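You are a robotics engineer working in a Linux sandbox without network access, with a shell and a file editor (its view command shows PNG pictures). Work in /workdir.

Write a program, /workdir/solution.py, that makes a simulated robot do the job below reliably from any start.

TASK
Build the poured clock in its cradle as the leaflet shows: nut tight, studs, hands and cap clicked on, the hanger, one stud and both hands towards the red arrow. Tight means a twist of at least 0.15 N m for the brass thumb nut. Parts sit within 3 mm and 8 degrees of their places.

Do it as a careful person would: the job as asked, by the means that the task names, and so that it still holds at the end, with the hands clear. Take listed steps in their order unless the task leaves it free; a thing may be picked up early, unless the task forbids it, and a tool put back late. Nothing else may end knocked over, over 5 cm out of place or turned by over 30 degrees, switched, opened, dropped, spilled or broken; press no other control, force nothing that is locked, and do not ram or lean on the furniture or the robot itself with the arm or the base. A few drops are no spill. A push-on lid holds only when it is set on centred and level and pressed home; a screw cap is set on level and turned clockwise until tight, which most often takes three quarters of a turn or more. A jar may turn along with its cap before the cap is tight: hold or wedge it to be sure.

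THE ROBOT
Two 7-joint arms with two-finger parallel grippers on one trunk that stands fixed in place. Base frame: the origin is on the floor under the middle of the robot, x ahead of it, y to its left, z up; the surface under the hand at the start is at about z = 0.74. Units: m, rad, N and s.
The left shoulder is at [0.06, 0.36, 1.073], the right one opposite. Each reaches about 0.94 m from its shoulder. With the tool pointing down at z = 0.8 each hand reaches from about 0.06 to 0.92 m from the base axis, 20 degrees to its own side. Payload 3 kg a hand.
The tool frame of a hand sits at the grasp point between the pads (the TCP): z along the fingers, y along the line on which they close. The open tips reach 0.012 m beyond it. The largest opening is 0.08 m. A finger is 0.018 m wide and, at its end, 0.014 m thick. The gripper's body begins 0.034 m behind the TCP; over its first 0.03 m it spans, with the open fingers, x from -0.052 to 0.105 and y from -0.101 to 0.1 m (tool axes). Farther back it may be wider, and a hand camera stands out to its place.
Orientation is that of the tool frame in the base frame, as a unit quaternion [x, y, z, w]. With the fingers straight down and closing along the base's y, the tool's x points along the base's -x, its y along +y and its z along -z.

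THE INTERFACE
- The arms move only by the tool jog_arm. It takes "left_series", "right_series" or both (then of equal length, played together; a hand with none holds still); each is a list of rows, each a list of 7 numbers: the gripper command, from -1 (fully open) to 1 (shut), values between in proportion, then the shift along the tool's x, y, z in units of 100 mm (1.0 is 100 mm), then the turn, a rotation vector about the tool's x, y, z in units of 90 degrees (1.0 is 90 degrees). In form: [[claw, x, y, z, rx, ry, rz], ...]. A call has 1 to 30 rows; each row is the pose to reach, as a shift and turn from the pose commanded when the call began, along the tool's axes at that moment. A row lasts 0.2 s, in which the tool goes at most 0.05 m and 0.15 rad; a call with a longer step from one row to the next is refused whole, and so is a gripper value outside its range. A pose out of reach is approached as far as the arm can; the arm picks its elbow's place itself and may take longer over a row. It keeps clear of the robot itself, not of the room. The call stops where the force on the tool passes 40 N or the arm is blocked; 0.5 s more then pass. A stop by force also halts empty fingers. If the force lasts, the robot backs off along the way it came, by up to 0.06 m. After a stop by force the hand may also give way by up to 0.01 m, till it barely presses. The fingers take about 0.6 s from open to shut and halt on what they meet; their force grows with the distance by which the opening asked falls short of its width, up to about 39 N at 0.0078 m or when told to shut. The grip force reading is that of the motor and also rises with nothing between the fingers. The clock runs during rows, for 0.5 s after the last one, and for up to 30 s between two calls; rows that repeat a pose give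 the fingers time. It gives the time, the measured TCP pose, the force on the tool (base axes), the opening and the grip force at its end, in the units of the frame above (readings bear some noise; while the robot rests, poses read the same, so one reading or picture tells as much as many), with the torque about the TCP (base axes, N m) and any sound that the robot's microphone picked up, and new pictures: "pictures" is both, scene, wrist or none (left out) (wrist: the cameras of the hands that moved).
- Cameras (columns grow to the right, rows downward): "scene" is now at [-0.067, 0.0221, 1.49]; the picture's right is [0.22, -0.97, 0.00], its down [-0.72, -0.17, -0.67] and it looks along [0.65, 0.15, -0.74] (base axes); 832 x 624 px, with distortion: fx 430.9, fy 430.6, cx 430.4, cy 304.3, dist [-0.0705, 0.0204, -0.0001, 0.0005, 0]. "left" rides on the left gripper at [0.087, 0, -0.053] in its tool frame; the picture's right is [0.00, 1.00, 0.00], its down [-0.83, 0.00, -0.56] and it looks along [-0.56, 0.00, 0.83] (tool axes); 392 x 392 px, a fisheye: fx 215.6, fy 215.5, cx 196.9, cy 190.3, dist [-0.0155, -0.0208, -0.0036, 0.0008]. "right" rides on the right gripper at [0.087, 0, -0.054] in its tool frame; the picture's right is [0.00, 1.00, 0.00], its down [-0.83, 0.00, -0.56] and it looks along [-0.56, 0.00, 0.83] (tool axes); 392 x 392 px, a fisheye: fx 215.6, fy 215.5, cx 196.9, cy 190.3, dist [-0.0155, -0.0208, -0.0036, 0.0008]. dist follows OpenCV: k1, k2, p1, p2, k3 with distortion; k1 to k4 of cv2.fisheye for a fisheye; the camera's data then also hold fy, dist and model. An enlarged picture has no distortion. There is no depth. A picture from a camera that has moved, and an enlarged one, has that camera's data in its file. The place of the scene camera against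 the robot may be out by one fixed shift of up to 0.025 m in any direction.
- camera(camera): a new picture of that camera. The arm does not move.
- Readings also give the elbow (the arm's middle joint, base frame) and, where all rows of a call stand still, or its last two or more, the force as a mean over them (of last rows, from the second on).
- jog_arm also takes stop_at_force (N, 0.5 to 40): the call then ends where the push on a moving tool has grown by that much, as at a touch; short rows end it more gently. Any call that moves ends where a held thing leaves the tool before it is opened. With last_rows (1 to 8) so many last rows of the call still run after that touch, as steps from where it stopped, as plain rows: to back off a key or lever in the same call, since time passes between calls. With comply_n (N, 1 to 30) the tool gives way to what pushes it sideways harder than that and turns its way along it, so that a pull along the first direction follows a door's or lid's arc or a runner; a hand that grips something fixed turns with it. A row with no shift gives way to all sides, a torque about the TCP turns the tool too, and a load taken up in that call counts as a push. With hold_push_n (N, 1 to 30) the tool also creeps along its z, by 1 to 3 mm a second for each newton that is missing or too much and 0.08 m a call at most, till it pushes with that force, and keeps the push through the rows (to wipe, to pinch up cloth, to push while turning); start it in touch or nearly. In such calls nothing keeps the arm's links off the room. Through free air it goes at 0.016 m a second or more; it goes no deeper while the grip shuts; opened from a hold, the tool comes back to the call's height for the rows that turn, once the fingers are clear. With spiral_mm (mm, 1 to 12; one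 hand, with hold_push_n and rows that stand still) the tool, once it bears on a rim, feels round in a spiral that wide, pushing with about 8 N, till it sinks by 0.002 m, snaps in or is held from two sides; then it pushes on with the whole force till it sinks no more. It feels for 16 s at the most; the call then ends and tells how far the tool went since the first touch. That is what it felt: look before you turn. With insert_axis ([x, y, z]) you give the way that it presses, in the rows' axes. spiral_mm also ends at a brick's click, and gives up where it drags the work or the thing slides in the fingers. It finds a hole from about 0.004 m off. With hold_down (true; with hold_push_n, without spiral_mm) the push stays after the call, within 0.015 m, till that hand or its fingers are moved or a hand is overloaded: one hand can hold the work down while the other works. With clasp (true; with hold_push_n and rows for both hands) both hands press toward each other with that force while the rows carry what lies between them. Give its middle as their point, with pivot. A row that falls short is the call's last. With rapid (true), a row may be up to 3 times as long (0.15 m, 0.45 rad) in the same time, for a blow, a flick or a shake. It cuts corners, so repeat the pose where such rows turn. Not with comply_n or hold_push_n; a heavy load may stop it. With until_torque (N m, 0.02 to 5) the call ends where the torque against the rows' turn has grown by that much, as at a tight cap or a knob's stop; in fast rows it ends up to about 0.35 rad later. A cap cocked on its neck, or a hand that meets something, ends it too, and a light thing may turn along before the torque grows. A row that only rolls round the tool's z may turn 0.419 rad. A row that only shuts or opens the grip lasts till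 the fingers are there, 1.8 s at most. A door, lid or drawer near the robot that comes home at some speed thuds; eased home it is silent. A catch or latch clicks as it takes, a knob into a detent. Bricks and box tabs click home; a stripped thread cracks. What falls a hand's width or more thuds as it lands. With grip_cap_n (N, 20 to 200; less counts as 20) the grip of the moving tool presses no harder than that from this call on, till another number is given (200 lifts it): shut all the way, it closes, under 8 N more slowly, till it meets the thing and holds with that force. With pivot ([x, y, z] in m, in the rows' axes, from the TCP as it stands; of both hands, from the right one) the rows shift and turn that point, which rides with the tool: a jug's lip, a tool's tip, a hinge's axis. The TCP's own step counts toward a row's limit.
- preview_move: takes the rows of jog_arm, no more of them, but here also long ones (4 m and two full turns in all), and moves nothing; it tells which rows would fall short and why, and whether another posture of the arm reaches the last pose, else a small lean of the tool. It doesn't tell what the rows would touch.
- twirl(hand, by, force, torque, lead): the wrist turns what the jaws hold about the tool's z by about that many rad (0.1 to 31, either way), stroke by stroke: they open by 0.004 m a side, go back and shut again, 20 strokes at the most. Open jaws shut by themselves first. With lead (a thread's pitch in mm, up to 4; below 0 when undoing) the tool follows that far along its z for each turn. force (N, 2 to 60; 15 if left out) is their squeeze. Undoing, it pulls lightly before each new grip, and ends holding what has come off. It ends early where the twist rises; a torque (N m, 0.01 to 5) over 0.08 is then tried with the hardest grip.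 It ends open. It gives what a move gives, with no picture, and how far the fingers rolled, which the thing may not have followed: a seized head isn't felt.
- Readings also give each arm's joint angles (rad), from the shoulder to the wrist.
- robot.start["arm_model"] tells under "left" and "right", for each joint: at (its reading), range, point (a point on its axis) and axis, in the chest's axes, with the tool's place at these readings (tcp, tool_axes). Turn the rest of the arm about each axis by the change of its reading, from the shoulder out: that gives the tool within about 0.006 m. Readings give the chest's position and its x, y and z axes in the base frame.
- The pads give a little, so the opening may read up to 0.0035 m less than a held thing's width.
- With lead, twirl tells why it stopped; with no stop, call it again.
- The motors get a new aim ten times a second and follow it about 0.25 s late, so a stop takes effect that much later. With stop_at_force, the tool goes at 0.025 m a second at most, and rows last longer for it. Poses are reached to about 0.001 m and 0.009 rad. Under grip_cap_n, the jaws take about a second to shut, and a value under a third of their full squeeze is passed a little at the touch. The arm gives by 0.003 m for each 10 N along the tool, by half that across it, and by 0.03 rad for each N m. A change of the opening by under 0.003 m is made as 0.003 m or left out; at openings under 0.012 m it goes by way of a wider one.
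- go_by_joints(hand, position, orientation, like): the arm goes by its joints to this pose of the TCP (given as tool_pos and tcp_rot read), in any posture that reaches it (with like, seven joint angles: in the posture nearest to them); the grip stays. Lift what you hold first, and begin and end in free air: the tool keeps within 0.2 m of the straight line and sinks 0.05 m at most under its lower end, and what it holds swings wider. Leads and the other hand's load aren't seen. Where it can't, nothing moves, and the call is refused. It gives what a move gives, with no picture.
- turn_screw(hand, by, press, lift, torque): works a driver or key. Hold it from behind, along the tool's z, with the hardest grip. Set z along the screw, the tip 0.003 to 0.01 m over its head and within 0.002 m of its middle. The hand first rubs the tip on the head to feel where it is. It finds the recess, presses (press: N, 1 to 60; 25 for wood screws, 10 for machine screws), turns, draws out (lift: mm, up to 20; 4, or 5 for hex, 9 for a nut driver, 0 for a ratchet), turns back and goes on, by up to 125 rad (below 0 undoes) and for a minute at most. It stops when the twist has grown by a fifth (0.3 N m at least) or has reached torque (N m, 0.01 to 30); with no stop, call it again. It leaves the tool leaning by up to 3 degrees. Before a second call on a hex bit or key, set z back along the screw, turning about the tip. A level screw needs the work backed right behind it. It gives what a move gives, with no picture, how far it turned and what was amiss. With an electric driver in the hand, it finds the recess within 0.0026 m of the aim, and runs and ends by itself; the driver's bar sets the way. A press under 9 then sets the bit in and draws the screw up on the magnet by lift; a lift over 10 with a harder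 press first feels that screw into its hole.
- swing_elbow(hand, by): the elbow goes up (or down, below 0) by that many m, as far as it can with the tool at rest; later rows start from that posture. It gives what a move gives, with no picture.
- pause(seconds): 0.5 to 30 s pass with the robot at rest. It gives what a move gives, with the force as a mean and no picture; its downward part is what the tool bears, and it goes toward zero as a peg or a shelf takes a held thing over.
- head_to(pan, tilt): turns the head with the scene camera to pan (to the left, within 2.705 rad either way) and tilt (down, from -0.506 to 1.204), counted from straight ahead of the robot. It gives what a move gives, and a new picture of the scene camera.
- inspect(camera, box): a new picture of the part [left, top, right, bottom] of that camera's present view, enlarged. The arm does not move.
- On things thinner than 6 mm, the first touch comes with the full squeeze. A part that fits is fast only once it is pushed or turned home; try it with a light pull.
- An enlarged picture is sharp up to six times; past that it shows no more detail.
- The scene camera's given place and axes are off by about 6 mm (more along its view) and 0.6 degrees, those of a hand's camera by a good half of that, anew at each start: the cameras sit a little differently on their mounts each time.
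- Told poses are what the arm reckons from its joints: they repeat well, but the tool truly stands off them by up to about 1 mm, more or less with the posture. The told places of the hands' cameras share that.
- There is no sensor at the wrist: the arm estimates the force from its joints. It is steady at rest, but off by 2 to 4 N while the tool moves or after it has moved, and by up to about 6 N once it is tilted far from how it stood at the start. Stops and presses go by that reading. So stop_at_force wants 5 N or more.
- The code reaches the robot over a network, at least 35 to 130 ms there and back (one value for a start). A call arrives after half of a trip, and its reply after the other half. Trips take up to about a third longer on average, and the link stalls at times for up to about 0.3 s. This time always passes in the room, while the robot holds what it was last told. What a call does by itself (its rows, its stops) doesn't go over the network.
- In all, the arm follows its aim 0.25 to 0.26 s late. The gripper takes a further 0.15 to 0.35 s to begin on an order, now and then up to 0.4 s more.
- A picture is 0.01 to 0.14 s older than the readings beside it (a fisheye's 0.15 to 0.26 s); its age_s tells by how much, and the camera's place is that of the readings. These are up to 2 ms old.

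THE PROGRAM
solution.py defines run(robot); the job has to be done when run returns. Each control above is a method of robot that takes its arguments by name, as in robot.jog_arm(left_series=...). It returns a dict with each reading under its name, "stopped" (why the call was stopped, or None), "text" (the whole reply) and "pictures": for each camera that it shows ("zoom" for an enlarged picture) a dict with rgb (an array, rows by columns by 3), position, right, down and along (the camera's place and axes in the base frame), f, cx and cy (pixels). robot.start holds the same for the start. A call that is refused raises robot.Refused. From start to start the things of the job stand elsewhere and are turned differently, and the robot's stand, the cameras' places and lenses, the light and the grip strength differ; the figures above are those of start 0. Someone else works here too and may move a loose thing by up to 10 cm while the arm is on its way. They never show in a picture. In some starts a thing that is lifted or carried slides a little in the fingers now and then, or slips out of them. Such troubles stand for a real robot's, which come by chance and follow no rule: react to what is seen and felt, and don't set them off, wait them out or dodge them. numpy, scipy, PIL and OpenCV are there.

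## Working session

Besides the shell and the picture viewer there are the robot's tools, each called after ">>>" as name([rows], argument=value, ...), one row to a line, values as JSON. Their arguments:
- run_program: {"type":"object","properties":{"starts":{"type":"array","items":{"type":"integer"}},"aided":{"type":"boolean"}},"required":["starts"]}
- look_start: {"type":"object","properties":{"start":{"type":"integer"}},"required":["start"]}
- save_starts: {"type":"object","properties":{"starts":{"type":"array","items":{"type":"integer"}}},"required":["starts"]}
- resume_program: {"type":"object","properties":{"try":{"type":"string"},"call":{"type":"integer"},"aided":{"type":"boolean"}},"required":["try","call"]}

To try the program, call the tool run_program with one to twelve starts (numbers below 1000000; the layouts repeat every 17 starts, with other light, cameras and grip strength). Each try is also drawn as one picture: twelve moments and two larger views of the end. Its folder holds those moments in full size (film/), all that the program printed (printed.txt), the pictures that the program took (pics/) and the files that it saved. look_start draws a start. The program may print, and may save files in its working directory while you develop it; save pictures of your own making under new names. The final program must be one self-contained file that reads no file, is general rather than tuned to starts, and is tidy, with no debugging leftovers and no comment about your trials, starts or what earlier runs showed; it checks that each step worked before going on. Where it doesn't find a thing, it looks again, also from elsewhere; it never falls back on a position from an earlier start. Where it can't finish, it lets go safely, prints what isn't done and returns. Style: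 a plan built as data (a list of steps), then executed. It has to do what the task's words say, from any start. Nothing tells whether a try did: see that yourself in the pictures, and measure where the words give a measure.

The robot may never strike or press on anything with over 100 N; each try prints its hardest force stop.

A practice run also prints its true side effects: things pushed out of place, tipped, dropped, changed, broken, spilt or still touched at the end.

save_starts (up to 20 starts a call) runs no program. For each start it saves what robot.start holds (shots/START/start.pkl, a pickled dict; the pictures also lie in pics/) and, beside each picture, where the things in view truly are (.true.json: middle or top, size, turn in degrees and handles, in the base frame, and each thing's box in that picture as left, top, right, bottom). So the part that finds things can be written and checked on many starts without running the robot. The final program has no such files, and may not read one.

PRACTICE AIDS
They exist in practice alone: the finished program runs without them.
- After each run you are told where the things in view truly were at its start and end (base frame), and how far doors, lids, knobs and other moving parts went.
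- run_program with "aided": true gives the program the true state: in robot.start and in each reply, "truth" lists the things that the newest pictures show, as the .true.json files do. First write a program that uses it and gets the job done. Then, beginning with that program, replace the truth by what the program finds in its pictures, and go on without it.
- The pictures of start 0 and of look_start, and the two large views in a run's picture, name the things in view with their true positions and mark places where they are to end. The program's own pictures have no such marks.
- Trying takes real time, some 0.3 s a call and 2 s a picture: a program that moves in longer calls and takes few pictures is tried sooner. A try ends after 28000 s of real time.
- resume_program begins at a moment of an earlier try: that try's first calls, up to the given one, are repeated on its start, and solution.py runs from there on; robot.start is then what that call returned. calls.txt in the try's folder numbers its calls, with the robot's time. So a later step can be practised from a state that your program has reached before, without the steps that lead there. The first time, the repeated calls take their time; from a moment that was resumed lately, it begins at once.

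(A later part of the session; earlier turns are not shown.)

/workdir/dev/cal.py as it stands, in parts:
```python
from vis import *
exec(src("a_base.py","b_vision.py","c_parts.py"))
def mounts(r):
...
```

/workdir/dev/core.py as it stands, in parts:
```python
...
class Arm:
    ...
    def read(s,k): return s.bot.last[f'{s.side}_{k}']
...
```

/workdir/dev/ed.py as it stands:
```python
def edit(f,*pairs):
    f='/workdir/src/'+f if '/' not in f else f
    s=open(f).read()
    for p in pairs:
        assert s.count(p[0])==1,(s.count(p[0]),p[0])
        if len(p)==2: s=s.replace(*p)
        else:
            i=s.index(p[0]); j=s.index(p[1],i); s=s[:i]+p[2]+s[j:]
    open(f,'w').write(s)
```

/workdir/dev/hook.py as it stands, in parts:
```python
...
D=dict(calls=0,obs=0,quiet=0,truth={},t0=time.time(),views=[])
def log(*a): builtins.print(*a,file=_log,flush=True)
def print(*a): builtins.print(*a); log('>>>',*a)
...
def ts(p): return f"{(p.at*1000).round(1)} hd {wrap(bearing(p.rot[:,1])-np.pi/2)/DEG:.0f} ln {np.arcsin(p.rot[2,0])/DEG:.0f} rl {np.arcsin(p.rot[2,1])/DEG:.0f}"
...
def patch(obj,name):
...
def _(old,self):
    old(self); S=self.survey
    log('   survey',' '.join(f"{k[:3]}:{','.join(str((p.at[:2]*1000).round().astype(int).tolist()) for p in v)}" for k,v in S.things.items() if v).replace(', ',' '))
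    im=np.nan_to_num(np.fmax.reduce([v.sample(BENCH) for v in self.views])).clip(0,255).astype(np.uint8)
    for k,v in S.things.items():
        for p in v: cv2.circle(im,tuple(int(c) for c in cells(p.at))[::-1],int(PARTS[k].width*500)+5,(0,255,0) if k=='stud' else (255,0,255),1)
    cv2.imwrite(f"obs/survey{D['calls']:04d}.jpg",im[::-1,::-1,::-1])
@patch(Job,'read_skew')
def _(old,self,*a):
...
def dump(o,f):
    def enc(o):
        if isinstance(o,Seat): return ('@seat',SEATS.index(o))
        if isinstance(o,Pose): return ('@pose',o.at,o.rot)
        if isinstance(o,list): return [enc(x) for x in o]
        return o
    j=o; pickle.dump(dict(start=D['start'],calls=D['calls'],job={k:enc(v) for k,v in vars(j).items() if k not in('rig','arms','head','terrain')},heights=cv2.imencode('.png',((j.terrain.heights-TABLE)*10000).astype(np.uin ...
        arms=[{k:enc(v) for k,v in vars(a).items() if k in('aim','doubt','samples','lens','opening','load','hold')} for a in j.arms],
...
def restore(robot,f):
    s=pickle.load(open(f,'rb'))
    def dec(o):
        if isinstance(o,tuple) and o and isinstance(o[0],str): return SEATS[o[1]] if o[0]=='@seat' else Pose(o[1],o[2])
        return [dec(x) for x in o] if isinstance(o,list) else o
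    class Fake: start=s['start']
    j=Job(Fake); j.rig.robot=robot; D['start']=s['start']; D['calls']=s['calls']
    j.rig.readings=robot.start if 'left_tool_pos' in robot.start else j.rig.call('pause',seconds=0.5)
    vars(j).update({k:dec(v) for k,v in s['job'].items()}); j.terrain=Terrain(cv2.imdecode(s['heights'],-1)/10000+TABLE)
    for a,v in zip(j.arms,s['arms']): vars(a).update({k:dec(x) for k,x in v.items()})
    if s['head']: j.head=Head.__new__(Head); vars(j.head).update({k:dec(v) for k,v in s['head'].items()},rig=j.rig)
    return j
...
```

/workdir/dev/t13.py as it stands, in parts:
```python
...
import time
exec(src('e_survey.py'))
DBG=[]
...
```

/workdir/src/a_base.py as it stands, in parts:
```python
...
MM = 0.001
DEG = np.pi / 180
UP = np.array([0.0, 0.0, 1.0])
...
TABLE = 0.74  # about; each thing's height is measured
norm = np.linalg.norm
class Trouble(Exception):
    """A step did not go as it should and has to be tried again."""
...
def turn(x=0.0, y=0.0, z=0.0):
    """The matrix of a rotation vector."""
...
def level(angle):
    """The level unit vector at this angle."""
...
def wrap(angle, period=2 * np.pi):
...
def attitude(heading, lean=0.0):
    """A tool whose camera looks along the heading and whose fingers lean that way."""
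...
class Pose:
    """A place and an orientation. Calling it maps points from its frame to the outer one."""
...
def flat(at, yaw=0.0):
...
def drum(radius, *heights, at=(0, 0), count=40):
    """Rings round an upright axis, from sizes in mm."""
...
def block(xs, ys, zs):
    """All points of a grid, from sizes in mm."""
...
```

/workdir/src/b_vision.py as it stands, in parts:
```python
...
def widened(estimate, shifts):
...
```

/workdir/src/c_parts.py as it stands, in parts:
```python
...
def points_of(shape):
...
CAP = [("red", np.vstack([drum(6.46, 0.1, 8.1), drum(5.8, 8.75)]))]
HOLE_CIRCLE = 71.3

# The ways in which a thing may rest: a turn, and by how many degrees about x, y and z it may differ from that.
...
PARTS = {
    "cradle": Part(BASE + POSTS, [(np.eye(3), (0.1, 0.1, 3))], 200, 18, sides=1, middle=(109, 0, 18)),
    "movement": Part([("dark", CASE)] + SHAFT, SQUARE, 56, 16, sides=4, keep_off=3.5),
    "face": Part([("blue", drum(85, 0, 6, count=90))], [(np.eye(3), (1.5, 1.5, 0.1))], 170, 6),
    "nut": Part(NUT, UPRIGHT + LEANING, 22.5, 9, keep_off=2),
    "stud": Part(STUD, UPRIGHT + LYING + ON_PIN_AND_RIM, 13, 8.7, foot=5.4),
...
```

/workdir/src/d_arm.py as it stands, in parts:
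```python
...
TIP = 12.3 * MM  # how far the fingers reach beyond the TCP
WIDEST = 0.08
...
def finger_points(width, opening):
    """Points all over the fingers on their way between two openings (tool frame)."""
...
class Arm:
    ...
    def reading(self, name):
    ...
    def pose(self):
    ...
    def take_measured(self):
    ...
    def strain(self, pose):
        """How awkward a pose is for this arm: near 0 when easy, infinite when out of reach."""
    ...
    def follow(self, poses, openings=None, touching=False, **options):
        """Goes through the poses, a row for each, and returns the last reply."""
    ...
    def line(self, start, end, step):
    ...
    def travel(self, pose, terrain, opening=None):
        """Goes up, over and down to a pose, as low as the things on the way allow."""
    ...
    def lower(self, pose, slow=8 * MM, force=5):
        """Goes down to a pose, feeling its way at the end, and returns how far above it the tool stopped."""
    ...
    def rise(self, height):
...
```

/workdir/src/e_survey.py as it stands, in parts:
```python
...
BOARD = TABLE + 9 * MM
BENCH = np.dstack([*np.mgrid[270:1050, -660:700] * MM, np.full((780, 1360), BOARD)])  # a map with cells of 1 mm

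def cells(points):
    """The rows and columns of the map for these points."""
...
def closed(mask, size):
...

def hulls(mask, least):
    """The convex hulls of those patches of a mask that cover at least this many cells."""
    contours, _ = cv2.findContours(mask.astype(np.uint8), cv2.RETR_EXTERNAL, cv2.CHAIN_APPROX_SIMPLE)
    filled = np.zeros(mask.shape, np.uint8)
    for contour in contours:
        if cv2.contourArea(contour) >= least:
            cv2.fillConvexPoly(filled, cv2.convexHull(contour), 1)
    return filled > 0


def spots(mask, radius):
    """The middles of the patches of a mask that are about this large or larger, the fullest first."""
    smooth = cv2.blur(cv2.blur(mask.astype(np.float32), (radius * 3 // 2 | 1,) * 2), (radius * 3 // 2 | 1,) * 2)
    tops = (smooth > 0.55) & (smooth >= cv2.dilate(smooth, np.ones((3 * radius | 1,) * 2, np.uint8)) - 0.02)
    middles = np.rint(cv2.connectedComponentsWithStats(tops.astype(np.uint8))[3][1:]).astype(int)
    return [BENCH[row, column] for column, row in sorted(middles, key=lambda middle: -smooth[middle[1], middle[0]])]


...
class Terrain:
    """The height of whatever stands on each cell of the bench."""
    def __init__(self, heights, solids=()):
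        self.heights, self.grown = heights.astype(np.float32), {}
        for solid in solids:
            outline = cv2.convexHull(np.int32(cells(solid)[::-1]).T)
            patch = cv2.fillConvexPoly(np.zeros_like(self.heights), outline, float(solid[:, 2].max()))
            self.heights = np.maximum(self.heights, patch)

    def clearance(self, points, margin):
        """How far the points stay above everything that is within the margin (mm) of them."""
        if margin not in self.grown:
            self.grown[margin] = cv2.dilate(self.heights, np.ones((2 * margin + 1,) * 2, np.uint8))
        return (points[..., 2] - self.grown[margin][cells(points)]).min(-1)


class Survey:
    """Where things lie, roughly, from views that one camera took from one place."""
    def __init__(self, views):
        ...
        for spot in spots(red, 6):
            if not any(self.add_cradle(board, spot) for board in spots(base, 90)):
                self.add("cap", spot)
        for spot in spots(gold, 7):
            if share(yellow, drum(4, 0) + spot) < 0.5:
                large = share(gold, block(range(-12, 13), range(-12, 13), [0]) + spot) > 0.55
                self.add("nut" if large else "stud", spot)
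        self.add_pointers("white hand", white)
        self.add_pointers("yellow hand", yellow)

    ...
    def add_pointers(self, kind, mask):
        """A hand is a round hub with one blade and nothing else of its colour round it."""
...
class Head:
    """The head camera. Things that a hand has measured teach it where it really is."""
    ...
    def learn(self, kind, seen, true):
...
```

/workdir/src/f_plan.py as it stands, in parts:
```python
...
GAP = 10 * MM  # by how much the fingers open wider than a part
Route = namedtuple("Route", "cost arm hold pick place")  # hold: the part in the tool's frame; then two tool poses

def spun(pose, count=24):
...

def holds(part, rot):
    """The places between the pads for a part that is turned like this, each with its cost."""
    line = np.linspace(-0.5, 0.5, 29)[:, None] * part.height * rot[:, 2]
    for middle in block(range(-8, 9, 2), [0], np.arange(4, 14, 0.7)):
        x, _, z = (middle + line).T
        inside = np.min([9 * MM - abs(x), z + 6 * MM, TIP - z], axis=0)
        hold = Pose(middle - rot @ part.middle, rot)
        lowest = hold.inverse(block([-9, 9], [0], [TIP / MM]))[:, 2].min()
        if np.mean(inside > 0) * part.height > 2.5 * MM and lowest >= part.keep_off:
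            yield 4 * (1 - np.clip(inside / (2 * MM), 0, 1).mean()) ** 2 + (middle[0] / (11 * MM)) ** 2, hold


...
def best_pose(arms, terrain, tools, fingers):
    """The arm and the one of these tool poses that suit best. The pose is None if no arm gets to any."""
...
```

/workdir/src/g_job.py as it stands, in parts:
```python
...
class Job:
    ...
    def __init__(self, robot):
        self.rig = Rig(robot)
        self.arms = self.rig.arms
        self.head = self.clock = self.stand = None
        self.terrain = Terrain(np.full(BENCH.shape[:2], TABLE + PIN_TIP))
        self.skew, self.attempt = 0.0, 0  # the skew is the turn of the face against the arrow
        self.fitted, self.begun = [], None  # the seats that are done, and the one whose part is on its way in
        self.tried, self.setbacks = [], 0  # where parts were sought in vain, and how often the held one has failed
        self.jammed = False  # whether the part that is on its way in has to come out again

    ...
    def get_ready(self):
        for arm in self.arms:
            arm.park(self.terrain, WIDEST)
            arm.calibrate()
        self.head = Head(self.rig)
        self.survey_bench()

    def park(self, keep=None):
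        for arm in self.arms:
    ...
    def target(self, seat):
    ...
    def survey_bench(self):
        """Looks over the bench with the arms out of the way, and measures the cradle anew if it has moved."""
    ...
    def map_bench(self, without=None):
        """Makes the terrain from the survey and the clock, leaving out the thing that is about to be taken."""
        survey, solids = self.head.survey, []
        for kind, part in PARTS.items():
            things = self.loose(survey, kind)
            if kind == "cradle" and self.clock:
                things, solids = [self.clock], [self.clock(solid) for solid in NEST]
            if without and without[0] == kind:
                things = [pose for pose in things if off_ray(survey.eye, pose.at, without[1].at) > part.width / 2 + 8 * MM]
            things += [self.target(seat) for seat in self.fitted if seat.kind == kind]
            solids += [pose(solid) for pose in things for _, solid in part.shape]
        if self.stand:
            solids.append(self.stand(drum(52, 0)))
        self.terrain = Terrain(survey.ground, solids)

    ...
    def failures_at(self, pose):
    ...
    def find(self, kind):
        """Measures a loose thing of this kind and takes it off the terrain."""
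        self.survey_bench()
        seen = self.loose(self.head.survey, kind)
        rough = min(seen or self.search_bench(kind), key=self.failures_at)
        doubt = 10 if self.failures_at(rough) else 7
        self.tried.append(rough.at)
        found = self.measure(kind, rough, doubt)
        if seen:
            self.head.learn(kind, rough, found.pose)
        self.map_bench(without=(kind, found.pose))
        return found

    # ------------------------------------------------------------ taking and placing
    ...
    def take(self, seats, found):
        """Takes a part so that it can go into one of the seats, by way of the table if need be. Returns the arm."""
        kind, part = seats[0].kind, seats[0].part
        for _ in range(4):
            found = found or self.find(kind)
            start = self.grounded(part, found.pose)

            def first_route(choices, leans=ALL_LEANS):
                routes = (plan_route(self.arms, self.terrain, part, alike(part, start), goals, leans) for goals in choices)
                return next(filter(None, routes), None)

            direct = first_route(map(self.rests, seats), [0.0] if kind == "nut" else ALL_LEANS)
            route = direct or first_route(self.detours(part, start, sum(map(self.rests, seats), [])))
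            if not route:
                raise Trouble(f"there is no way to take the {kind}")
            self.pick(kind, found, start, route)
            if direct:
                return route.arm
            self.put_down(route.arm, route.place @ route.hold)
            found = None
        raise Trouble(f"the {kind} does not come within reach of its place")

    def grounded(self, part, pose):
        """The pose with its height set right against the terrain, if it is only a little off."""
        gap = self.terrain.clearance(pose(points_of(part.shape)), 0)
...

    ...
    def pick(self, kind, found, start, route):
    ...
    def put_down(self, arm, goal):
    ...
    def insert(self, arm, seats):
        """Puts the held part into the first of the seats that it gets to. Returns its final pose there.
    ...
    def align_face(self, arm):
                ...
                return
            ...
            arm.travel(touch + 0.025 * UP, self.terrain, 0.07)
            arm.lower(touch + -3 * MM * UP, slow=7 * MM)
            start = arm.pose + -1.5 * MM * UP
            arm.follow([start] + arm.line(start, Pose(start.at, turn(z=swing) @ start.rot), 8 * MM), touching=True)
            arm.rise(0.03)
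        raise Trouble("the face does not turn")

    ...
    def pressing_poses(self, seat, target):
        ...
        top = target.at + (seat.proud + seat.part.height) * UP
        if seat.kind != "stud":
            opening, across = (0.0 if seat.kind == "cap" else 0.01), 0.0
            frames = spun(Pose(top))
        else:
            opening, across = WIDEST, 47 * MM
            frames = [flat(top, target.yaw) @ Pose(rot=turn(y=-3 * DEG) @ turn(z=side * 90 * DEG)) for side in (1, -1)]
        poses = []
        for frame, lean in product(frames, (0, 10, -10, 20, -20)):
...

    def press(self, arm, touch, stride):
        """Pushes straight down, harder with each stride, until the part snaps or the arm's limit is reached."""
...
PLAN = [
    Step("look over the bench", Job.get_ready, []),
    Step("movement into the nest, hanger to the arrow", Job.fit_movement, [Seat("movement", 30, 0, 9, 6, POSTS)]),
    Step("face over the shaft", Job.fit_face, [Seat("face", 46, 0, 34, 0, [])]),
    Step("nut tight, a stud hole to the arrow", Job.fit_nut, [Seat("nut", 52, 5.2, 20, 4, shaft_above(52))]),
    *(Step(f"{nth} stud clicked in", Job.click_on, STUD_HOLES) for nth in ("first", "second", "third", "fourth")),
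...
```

```bash
cd /workdir; cp -r src /tmp/src_047; python3 - <<'E'
import sys; sys.path.insert(0,'dev')
from ed import edit
edit('e_survey.py',("np.mgrid[270:1050, -660:700] * MM, np.full((780, 1360), BOARD)","np.mgrid[310:1050, -660:700] * MM, np.full((740, 1360), BOARD)"))
edit('c_parts.py',("HOLE_CIRCLE = 71.3\n","PERCH = [block([-5.5, 5.5], [-5.5, 5.5], [0]), block([0, 62], [-2, 2], [0.8])]  # the stand under each clock hand\nHOLE_CIRCLE = 71.3\n"))
edit('f_plan.py',("def holds(part, rot):",'''def tips_on(frame, lean, across=0.0):
    """A leaning tool whose fingertips touch the origin of a frame, this far across from their middle."""
    rot = frame.rot @ attitude(0, lean)
    return Pose(frame.at - rot @ [8 * MM * np.sign(lean), across, TIP], rot)


def holds(part, rot):'''),
("Route = namedtuple",'TIP_LEANS = np.array([0, 10, -10, 20, -20]) * DEG\nRoute = namedtuple'))
edit('g_job.py',
("        self.head = self.clock = self.stand = None\n","        self.head = self.clock = self.stand = None\n        self.perches = {}\n"),
("""        self.head = Head(self.rig)
        self.survey_bench()
""","""        self.head = Head(self.rig)
        self.survey_bench()
        self.perches = {kind: pose for kind in ("yellow hand", "white hand") for pose in self.head.survey.things[kind]}
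"""),
("""        if self.stand:
            solids.append(self.stand(drum(52, 0)))
""","""        solids += [self.stand(drum(52, 0))] if self.stand else []
        solids += [perch(solid) for perch in self.perches.values() for solid in PERCH if perch not in (without or ())]
"""),
("""            self.head.learn(kind, rough, found.pose)
""","""            self.head.learn(kind, rough, found.pose)
        if kind in self.perches and norm((found.pose.at - self.perches[kind].at)[:2]) < 12 * MM:
            self.perches[kind] = found.pose
"""),
("""            if not route:
                raise Trouble(f"there is no way to take the {kind}")
            self.pick(kind, found, start, route)
            if direct:
                return route.arm
            self.put_down(route.arm, route.place @ route.hold)
            found = None
""","""            if not route or self.failures_at(start) > 2 and kind != "movement":
                self.drag_clear(kind, start)
            else:
                self.pick(kind, found, start, route)
                if direct:
                    return route.arm
                self.put_down(route.arm, route.place @ route.hold)
            found = None
"""),
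("    def grounded(self, part, pose):",'''    def drag_clear(self, kind, start):
        """Slides a small part under the fingertips to where there is more room round it."""
        part, fingers = PARTS[kind], finger_points(0, 0)
        body, middle = start(points_of(part.shape)), start(part.middle)
        top = Pose(middle + (part.height if start.tilt < 45 * DEG else part.width) / 2 * UP)
        tools = [tips_on(*choice) for choice in product(spun(top), TIP_LEANS, (0, 12 * MM, -12 * MM))]
        arm, touch = best_pose(self.arms, self.terrain, tools, fingers)
        if not touch or kind == "movement":
            raise Trouble(f"there is no way to take the {kind}")

        def room(shift):
            swept = np.vstack([body, touch(fingers)]) + np.linspace(0.2, 1, 9)[:, None, None] * shift
            gaps = [self.terrain.clearance((middle + shift)[None], margin) for margin in range(0, 41, 5)]
            is_free = self.terrain.clearance(swept, 0).min() > -1.5 * MM and arm.strain(touch + shift) < 3
            return is_free * (10 + np.sum(np.greater(gaps, 0)) - 3 * (gaps[0] > part.width / 2 + 2 * MM) - norm(shift))

        shift = max((length * level(way * DEG) for length in (0.02, 0.03, 0.045) for way in range(0, 360, 15)), key=room)
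        self.park(keep=arm)
        arm.travel(touch + 0.02 * UP, self.terrain, 0.0)
        self.rub(arm, touch, lambda pose: pose + shift)
        self.tried = []

    def rub(self, arm, touch, moved):
        """Sets the fingertips lightly on a thing and takes it along to the pose that the function gives."""
        arm.lower(touch + -3 * MM * UP, slow=7 * MM)
        start = arm.pose + -1.5 * MM * UP
        arm.follow([start] + arm.line(start, moved(start), 8 * MM), touching=True)
        arm.rise(0.03)

    def grounded(self, part, pose):'''),
("""            arm.lower(touch + -3 * MM * UP, slow=7 * MM)
            start = arm.pose + -1.5 * MM * UP
            arm.follow([start] + arm.line(start, Pose(start.at, turn(z=swing) @ start.rot), 8 * MM), touching=True)
            arm.rise(0.03)
        raise""","""            self.rub(arm, touch, lambda pose: Pose(pose.at, turn(z=swing) @ pose.rot))
        raise"""),
("""        if seat.kind != "stud":
            opening, across""","    def press(",'''        if seat.kind != "stud":
            return [tips_on(*choice) for choice in product(spun(Pose(top)), TIP_LEANS)], 0.01 * (seat.kind != "cap")
        frame = flat(top, target.yaw) @ Pose(rot=turn(y=-3 * DEG))
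        return [tips_on(frame @ Pose(rot=turn(z=side * 90 * DEG)), lean, -side * 47 * MM)
                for side, lean in product((1, -1), TIP_LEANS)], WIDEST

'''),
)
edit('/workdir/dev/hook.py',("j.terrain=Terrain(cv2.imdecode(s['heights'],-1)/10000+TABLE)","j.terrain=Terrain(cv2.imdecode(s['heights'],-1)[-740:]/10000+TABLE)"),
("        if isinstance(o,list): return [enc(x) for x in o]\n","        if isinstance(o,list): return [enc(x) for x in o]\n        if isinstance(o,dict) and all(isinstance(x,Pose) for x in o.values()): return {k:enc(x) for k,x in o.items()}\n"),
("        return [dec(x) for x in o] if isinstance(o,list) else o","        if isinstance(o,dict) and 'rgb' not in o and 'cradle' not in o: return {k:dec(x) for k,x in o.items()}\n        return [dec(x) for x in o] if isinstance(o,list) else o"))
E
cat > /tmp/x.py <<'E'
@patch(Job,'survey_bench')
def _(old,self):
    old(self)
    if not self.perches: self.perches={k:p for k in ("yellow hand","white hand") for p in self.head.survey.things[k]}; self.map_bench()
E
EXTRA=/tmp/x.py dev/mk 8 7 047_start111 8
```

```text
=== step 8 at call 336 real 879s: yellow hand clicked on, to the arrow
```

>>> resume_program(try="047_start111", call=336, aided=true)

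```text
start 111: the program ran to its end; ended at 899 s after 65 calls; force stops 0; side effects: none; picture: runs/048_start111/film.png
truly, at the start (base frame, m): clock cradle middle [0.697, -0.054, 0.763], turned 77.0 degrees; black clock movement middle [0.53, 0.182, 0.773], turned 7.0 degrees; poured clock face middle [0.728, 0.262, 0.782], turned -89.0 degrees; brass thumb nut middle [0.527, -0.252, 0.753], turned -3.0 degrees; brass hour stud middle [0.692, -0.357, 0.756], turned -123.0 degrees; brass hour stud middle [0.738, -0.37, 0.756], turned 172.0 degrees; brass hour stud middle [0.754, -0.221, 0.746], turned -38.0 degrees; brass hour stud middle [0.684, -0.323, 0.756], turned 32.0 degrees; short yellow hand middle [0.627, -0.297, 0.759], turned -93.0 degrees; long white hand middle [0.633, -0.357, 0.759], turned -93.0 degrees; red centre cap middle [0.745, -0.337, 0.753], turned -70.0 degrees; clock hand board middle [0.661, -0.364, 0.749], turned -93.0 degrees; clock face board middle [0.678, 0.261, 0.759], turned -89.0 degrees
truly, at the end (base frame, m): clock cradle middle [0.698, -0.054, 0.763], turned 77.0 degrees; black clock movement middle [0.704, -0.056, 0.794], turned 76.0 degrees; poured clock face middle [0.712, -0.058, 0.789], turned -104.0 degrees; brass thumb nut middle [0.713, -0.058, 0.796], turned -6.0 degrees; brass hour stud middle [0.729, 0.011, 0.794], turned -89.0 degrees; brass hour stud middle [0.643, -0.041, 0.794], turned 164.0 degrees; brass hour stud middle [0.695, -0.127, 0.794], turned -117.0 degrees; brass hour stud middle [0.781, -0.074, 0.794], turned 138.0 degrees; short yellow hand middle [0.695, -0.054, 0.805], turned 77.0 degrees; long white hand middle [0.633, -0.357, 0.759], turned -93.0 degrees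; red centre cap middle [0.745, -0.337, 0.753], turned -70.0 degrees; clock hand board middle [0.661, -0.364, 0.749], turned -93.0 degrees
yellow hand clicked on, to the arrow: the yellow hand has slipped out of the fingers
The clock is built.
```

```bash
cd /workdir; W=170 dev/lg 048_start111 8 8 | head -60
```

```text
=== step 8 at call 336 real 781s: yellow hand clicked on, to the arrow
 survey fac:[720 -58] stu:[704 -58] yel:[611 -296] whi:[610 -357] cap:[622 -34],[746 -338]
 obs0 ident s0.93 [609.1 -296.4 756.8] y-3.1 t0.2 d[-1.8 0.4 0.2] || yellow[627, -297, 759]y-3t0 white[633, -357, 759]y-3t0
 route 0.2s right cost 1.97 mid [0,0,9.6] pick [609.1 -296.3 768.4] hd -3 ln 0 rl 0 place [712.6 -57.5 816.1] hd 167 ln 0 rl 0
 obs2 spot<sight s0.90 [609.1 -296.4 756.4] y-3.1 t0.7 d[0,0,0.5] || yellow[627, -297, 759]y-3t0 white[633, -357, 759]y-3t0
 obs3 spot<sight s0.88 [609.1 -296.3 757.1] y-3.1 t0.6 d[0,0.1 0.8] || yellow[627, -297, 759]y-3t0 white[633, -357, 759]y-3t0
351 810s lower<pick r [609.6 -296.4 777,] hd -3 ln 0 rl 0 F[-1,-2,2] w26.1 
352 812s lower<pick r [609.4 -296.2 768.6] hd -3 ln 0 rl 0 F[0,-1,2] w26.1 
 !! stopped in row 5 (right hand): the held thing left the tool; the commanded pose is now the measured one
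>>> yellow hand clicked on, to the arrow: the yellow hand has slipped out of the fingers
 survey fac:[720 -58] stu:[703 -59] yel:[624 -262] whi:[609 -357] cap:[622 -34],[745 -338]
 obs4 ident s0.86 [629.5 -265.3 749.2] y-1.6 t0.8 d[5.8 -2.9 -7.8] || yellow[647, -265, 751]y-1t0 white[633, -357, 759]y-3t0
 route 0.2s right cost 4.37 mid [0,0,11] pick [629.3 -265.3 762.1] hd -2 ln -1 rl 0 place [712.6 -57.5 817.5] hd 167 ln 0 rl 0
 obs6 spot<sight s0.88 [630.3 -265.6 749.3] y-1.1 t0.7 d[0.9 0.3 0,] || yellow[647, -265, 751]y-1t0 white[633, -357, 759]y-3t0
 obs7 spot<sight s0.88 [630.1 -265.4 748.6] y-1.0 t0.4 d[0.2 0.2 0.7] || yellow[647, -265, 751]y-1t0 white[633, -357, 759]y-3t0
372 849s lower<pick r [630.4 -265.6 769.5] hd -1 ln -1 rl 0 F[0,0,2] w26.1 
373 851s lower<pick r [629.8 -265.5 761.9] hd -1 ln -1 rl 0 F[0,0,1] w26.1 
 obs8 see_load<spot s0.89 [0.1 0.1 12.9] y179.3 t179.1 d[0,0.1 0.4]
 obs9 spot<sight s0.83 [712.3 -59.6 802.8] y166.5 t0.0 d[0.3 -2.1 0.1] || nut[712, -58, 796]y84t0 movement[703, -56, 794]y166t0
 obs10 see_load<spot s0.88 [0.1 0.1 12.9] y179.3 t179.0 d[0,0,0]
 obs11 spot<sight s0.75 [712.4 -59.4 802.1] y166.6 t0.0 d[0.2 0.3 0.8] || nut[712, -58, 796]y84t0 movement[703, -56, 794]y166t0
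380 863s insert<seat_part r [712.5 -59.3 832.2] hd 166 ln -1 rl 0 F[0,-1,1] w14.5 
381 866s lower<insert r [713.2 -59.2 816.5] hd 166 ln -1 rl 0 F[-1,-1,1] w14.5 
 obs12 spot<glance s0.86 [713,-58.8 803.7] y167.7 t3.9 d[0.6 0.5 0.1] || nut[712, -58, 796]y84t0 movement[703, -56, 794]y166t0
388 877s lower<press r [713.4 -58.2 824.5] hd 60 ln 0 rl 0 F[0,0,0] w9.2 
389 879s lower<press r [713.7 -58.8 820.5] hd 60 ln 0 rl 0 F[-1,-1,2] w9.2 TOUCH
390 880s press<click_on r [713.8 -58.6 820.4] hd 60 ln 0 rl 0 F[-2,-1,6] w9.2 
391 880s press<click_on r [714.3 -58.2 820.1] hd 60 ln 0 rl 0 F[-3,-2,10] w9.2 
392 882s press<click_on r [714.3 -58.2 820,] hd 60 ln 0 rl 0 F[-3,-1,13] w9.2 
393 882s press<click_on r [714.2 -58.6 819.2] hd 60 ln 0 rl 0 F[-6,-2,17] w9.2 snap
 obs13 spot<glance s0.88 [712.7 -59.6 803.1] y166.0 t1.0 d[0.3 0.2 0.6] || nut[713, -58, 796]y84t0 movement[704, -56, 794]y166t0
>>> The clock is built.
=== end at call 401 real 883s
```

```bash
cd /workdir; grep -n "^35[5-9]\|^360" runs/047_start111/log.txt | cut -c1-120; cat > /tmp/x.py <<'E'
@patch(Job,'survey_bench')
def _(old,self):
    if not self.perches:
        for a in self.arms: a.take_measured()
        self.perches={"yellow hand":flat((0.609,-0.2965,0.757),-3*DEG),"white hand":flat((0.609,-0.357,0.757),-3*DEG)}
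    old(self)
E
EXTRA=/tmp/x.py dev/mk 8 7 047_start111 8
```

```text
360:355 815s travel<sight r [ 646.3 -238.5  819.3] hd 22 ln 1 rl -0 F[1. 0. 2.] w0.0 stopped in row 5 (right hand): the 
363:356 817s let_go<recover r [ 646.4 -238.5  819.6] hd 22 ln 0 rl -0 F[-1. -1.  2.] w9.9  
364:357 818s rise<let_go r [ 646.1 -238.6  849.6] hd 22 ln 0 rl -0 F[-1.  0. -0.] w9.9  
365:358 825s travel<park r [ 341.3 -500.1 1011.3] hd -15 ln 0 rl -0 F[-1. -1.  0.] w9.9   J[-0.3 -0.7 -0.1  2.9 -0.1  1.
=== step 8 at call 336 real 879s: yellow hand clicked on, to the arrow
```

>>> resume_program(try="047_start111", call=358, aided=true)

```text
start 111: the program ran to its end; ended at 1520 s after 227 calls; force stops 0; side effects: none; picture: runs/049_start111/film.png
truly, at the start (base frame, m): clock cradle middle [0.697, -0.054, 0.763], turned 77.0 degrees; black clock movement middle [0.53, 0.182, 0.773], turned 7.0 degrees; poured clock face middle [0.728, 0.262, 0.782], turned -89.0 degrees; brass thumb nut middle [0.527, -0.252, 0.753], turned -3.0 degrees; brass hour stud middle [0.692, -0.357, 0.756], turned -123.0 degrees; brass hour stud middle [0.738, -0.37, 0.756], turned 172.0 degrees; brass hour stud middle [0.754, -0.221, 0.746], turned -38.0 degrees; brass hour stud middle [0.684, -0.323, 0.756], turned 32.0 degrees; short yellow hand middle [0.627, -0.297, 0.759], turned -93.0 degrees; long white hand middle [0.633, -0.357, 0.759], turned -93.0 degrees; red centre cap middle [0.745, -0.337, 0.753], turned -70.0 degrees; clock hand board middle [0.661, -0.364, 0.749], turned -93.0 degrees; clock face board middle [0.678, 0.261, 0.759], turned -89.0 degrees
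truly, at the end (base frame, m): clock cradle middle [0.698, -0.054, 0.763], turned 77.0 degrees; poured clock face middle [0.711, -0.058, 0.789], turned -104.0 degrees; brass thumb nut middle [0.712, -0.058, 0.796], turned -6.0 degrees; brass hour stud middle [0.728, 0.011, 0.794], turned -89.0 degrees; brass hour stud middle [0.642, -0.041, 0.794], turned 164.0 degrees; brass hour stud middle [0.695, -0.127, 0.794], turned -117.0 degrees; brass hour stud middle [0.78, -0.074, 0.794], turned 137.0 degrees; short yellow hand middle [0.834, -0.431, 0.742], turned -45.0 degrees; long white hand middle [0.633, -0.357, 0.759], turned -93.0 degrees; red centre cap middle [0.745, -0.337, 0.753], turned -70.0 degrees; clock hand board middle [0.661, -0.364, 0.749], turned -93.0 degrees
yellow hand clicked on, to the arrow: no yellow hand is to be found
yellow hand clicked on, to the arrow: no yellow hand is to be found
yellow hand clicked on, to the arrow: no yellow hand is to be found
yellow hand clicked on, to the arrow: no yellow hand is to be found
yellow hand clicked on, to the arrow: no yellow hand is to be found
yellow hand clicked on, to the arrow: no yellow hand is to be found
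yellow hand clicked on, to the arrow: no yellow hand is to be found
Not done: yellow hand clicked on, to the arrow; white hand clicked on, to the arrow; cap clicked on
```

```bash
cd /workdir; W=170 X="press<" dev/lg 049_start111 8 8 | head -60
```

```text
=== step 8 at call 336 real 37s: yellow hand clicked on, to the arrow
 survey fac:[720 -58] stu:[704 -58] whi:[610 -357] cap:[622 -34],[746 -338]
>>> yellow hand clicked on, to the arrow: no yellow hand is to be found
 survey fac:[720 -58] stu:[704 -58] whi:[609 -357] cap:[622 -34],[746 -338]
>>> yellow hand clicked on, to the arrow: no yellow hand is to be found
 survey fac:[720 -58] stu:[704 -58] whi:[610 -357] cap:[622 -34],[746 -338]
>>> yellow hand clicked on, to the arrow: no yellow hand is to be found
 survey fac:[720 -58] stu:[704 -58] whi:[610 -357] cap:[622 -34],[746 -338]
>>> yellow hand clicked on, to the arrow: no yellow hand is to be found
 survey fac:[720 -58] stu:[704 -58] whi:[610 -357] cap:[622 -34],[746 -338]
477 1258s park<park r [339.7 -499.9 1010.1] hd -15 ln 0 rl 0 F[0,-1,-1] w79.9 J[0.3 0.7 0.2 2.9 0.2 1,0.1] e1.37
>>> yellow hand clicked on, to the arrow: no yellow hand is to be found
 survey fac:[720 -58] stu:[704 -58] whi:[610 -357] cap:[622 -34],[746 -338]
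>>> yellow hand clicked on, to the arrow: no yellow hand is to be found
531 1423s park<park l [339.8 500.3 1009.5] hd 15 ln 0 rl 0 F[1,-3,-2] w78.9 J[0,0.7 0.5 2.9 0.4 1,0.1] e1.35
 survey fac:[720 -58] stu:[704 -58] whi:[610 -357] cap:[622 -34],[746 -338]
>>> yellow hand clicked on, to the arrow: no yellow hand is to be found
>>> Not done: yellow hand clicked on, to the arrow; white hand clicked on, to the arrow; cap clicked on
=== end at call 563 real 489s
```

```bash
cd /workdir; ls runs/049_start111/obs | head -3; ls runs/049_start111/pics | head -20 | tr '\n' ' '; python3 - <<'E'
import cv2,glob,numpy as np
s=sorted(glob.glob('runs/049_start111/obs/survey*'))
im=cv2.imread(s[0]); cv2.imwrite('/tmp/m.png',cv2.resize(im[50:500,700:],None,fx=2,fy=2))
E
```

```text
survey0339.jpg
survey0371.jpg
survey0403.jpg
406_zoom.json 406_zoom.png 407_zoom.json 407_zoom.png 409_zoom.json 409_zoom.png 412_zoom.json 412_zoom.png 415_zoom.json 415_zoom.png 419_zoom.json 419_zoom.png 423_zoom.json 423_zoom.png 428_zoom.json 428_zoom.png 432_zoom.json 432_zoom.png 436_zoom.json 436_zoom.png 
```

View /tmp/m.png

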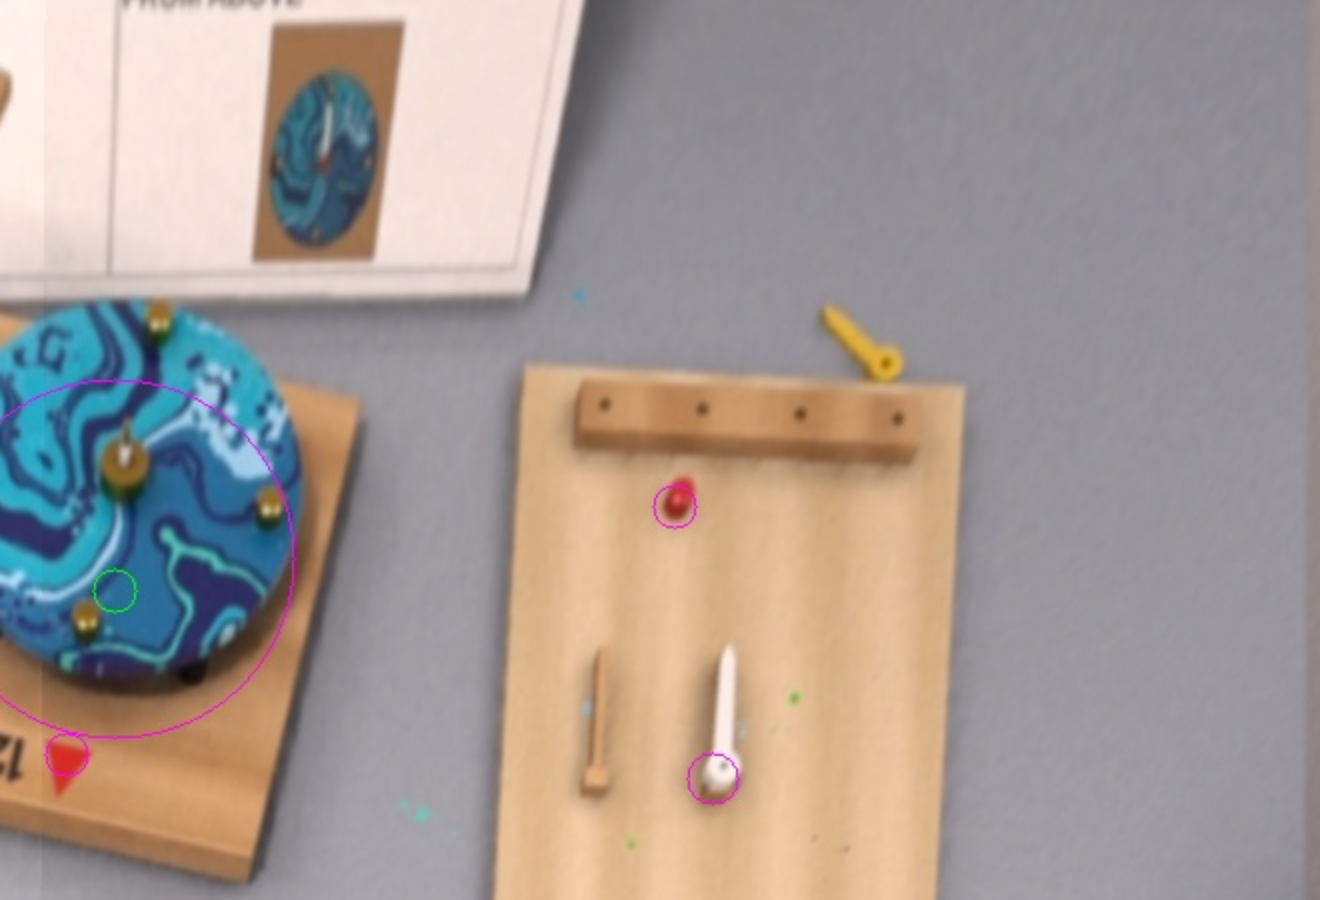

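```bash
cd /workdir; cat > dev/t30.py <<'E'
exec(open('/workdir/dev/lib.py').read())
class Fake:
    def __init__(s,f):
        im=cv2.imread(f)[::-1,::-1,::-1][-740:].astype(np.float32); im[im.sum(2)<12]=np.nan; s.im=im; s.camera=Pose([-0.067,0.02,1.49])
    def sample(s,p): return s.im.copy()
def masks(f):
    got={}
    old=Survey.add_pointers
    def ap(self,kind,mask): got[kind]=mask; old(self,kind,mask)
    Survey.add_pointers=ap
    try: S=Survey([Fake(f)])
    finally: Survey.add_pointers=old
    return S,got
if __name__=='__main__':
    f='/workdir/runs/049_start111/obs/survey0339.jpg'
    S,got=masks(f); v=Fake(f); r,c=cells(np.array([0.822,-0.44,0]))
    print({k:len(x) for k,x in S.things.items()})
    m=got['yellow hand']; print('\n'.join(''.join('#' if x else '.' for x in row) for row in m[r-20:r+35:1,c-15:c+45]))
    sm=cv2.blur(cv2.blur(closed(m,5).astype(np.float32),(13,13)),(13,13)); print(sm[r-30:r+30,c-30:c+30].max())
    print(v.im[r-12:r+8:2,c-4], np.nanmedian(v.im[r-40:r+40,c-100:c-50].reshape(-1,3),axis=0))
E
python3 dev/t30.py
```

```text
{'cradle': 0, 'movement': 0, 'face': 1, 'nut': 0, 'stud': 1, 'yellow hand': 0, 'white hand': 1, 'cap': 2}
............................................................
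............................................................
............................................................
............................................................
............................................................
............................................................
............................................................
............................................................
............................................................
...............##...........................................
...........#######..........................................
.........##########.........................................
........###########.........................................
.......#############........................................
.......####..#######........................................
.......###....#######.......................................
.......###....########......................................
........##....#########.....................................
........###.##########......................................
.........###############....................................
...............#########....................................
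...................######...................................
....................######..................................
.....................#######................................
......................######................................
.......................#######..............................
.........................######.............................
..........................######............................
...........................#####............................
............................####............................
.............................###............................
..............................###...........................
.................................#.#........................
.................................#####......................
.................................#####......................
..................................#.........................
............................................................
............................................................
............................................................
............................................................
............................................................
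............................................................
............................................................
............................................................
............................................................
............................................................
............................................................
............................................................
............................................................
............................................................
............................................................
............................................................
............................................................
............................................................
............................................................
0.51318234
[[202. 156.  70.]
 [218. 170.  62.]
 [212. 165.  47.]
 [178. 135.  23.]
 [160. 117.  12.]
 [181. 134.  26.]
 [210. 166.  67.]
 [212. 173.  98.]
 [186. 163. 119.]
 [165. 149. 133.]] [148. 145. 152.]
```

```bash
cd /workdir; df -h . | tail -1; du -sh runs; nproc; python3 - <<'E'
import sys; sys.path.insert(0,'dev')
from ed import edit
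edit('e_survey.py',('''self.add_pointers("yellow hand", yellow)''','''self.add_pointers("yellow hand", gold & grown(yellow, 7))'''),
("def hulls(mask, least):",'''def grown(values, size):
    return cv2.dilate(values * np.float32(1), np.ones((size, size), np.uint8)).astype(values.dtype)


def hulls(mask, least):'''),
("smooth >= cv2.dilate(smooth, np.ones((3 * radius | 1,) * 2, np.uint8)) - 0.02","smooth >= grown(smooth, 3 * radius | 1) - 0.02"),
("self.heights, self.grown = heights.astype(np.float32), {}","self.heights, self.widened = heights.astype(np.float32), {}"),
("""        if margin not in self.grown:
            self.grown[margin] = cv2.dilate(self.heights, np.ones((2 * margin + 1,) * 2, np.uint8))
        return (points[..., 2] - self.grown[margin]""","""        if margin not in self.widened:
            self.widened[margin] = grown(self.heights, 2 * margin + 1)
        return (points[..., 2] - self.widened[margin]"""))
edit('/workdir/dev/hook.py',("    for k,v in S.things.items():\n        for p in v: cv2.circle","@patch(Job,'read_skew')",'''    cv2.imwrite(f"obs/survey{D['calls']:04d}.jpg",im[::-1,::-1,::-1],[cv2.IMWRITE_JPEG_QUALITY,97,cv2.IMWRITE_JPEG_SAMPLING_FACTOR,cv2.IMWRITE_JPEG_SAMPLING_FACTOR_111111 if hasattr(cv2,'IMWRITE_JPEG_SAMPLING_FACTOR_111111') else cv2.IMWRITE_JPEG_SAMPLING_FACTOR_444])
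    T={str(t['centre']):t for c in (D['calls']-1,D['calls']) for t in D['truth'].get(c,[])}
    pickle.dump((S.eye,list(T.values())),open(f"obs/survey{D['calls']:04d}.pkl",'wb'))
    if D.pop('dropped',0): log('   TRUE',' '.join(f"{t['name'].split()[-2 if 'hand' in t['name'] else -1]}{(np.array(t['centre'])*1000).round().astype(int).tolist()}y{wrap((t['yaw']+90)*DEG)/DEG:.0f}t{t['tilt']}" for t in T.values() if D['kind'] in t['name']))
'''))
E
python3 dev/t30.py | head -1; python3 -c "import cv2; print(cv2.__version__,[x for x in dir(cv2) if 'SAMPLING' in x])"
cat > dev/x_drop.py <<'E'
DROPS=dict(eval(os.environ.get('DROPS','{}'))) or {3:1,4:1,6:1,8:2,9:2,10:2}
@patch(_Job,'carry_out')
def _(old,self,step):
    i=[s is step for s in PLAN].index(True); D['todrop']=DROPS.get(i,0)
    D.setdefault('rng',np.random.default_rng(int(1e4*sum(D['start']['left_tool_pos']))+SEED))
    return old(self,step) or i>=4
@patch(Arm,'follow')
def _(old,self,poses,openings=None,touching=False,**k):
    if self.load and D.get('todrop') and sys._getframe(2).f_code.co_name=='travel' and len(poses)>8:
        D['todrop']-=1; n=int(D['rng'].integers(1,min(9,len(poses)-5))); kind=self.load; w=min(WIDEST,self.reading('grip_width')+0.012)
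        self.load=None
        old(self,poses[:n+3],[self.opening]*n+[w]*3,True); self.take_measured(); D['dropped']=1; D['kind']=kind
        log(f"   DROP {kind} at {ts(self.pose)}")
        raise Trouble(f"the {kind} was dropped")
    return old(self,poses,openings,touching,**k)
SEED=1
E
EXTRA=dev/x_drop.py dev/mk 10 8
```

```text
/dev/vda        252G  7.4G   74G  10% /
5.9G	runs
2
{'cradle': 0, 'movement': 0, 'face': 1, 'nut': 0, 'stud': 1, 'yellow hand': 1, 'white hand': 1, 'cap': 2}
4.12.0 ['CAP_PROP_XI_DOWNSAMPLING', 'CAP_PROP_XI_DOWNSAMPLING_TYPE', 'IMWRITE_JPEG_SAMPLING_FACTOR', 'IMWRITE_JPEG_SAMPLING_FACTOR_411', 'IMWRITE_JPEG_SAMPLING_FACTOR_420', 'IMWRITE_JPEG_SAMPLING_FACTOR_422', 'IMWRITE_JPEG_SAMPLING_FACTOR_440', 'IMWRITE_JPEG_SAMPLING_FACTOR_444', 'SAMPLING_NAPSAC', 'SAMPLING_PROGRESSIVE_NAPSAC', 'SAMPLING_PROSAC', 'SAMPLING_UNIFORM']
```

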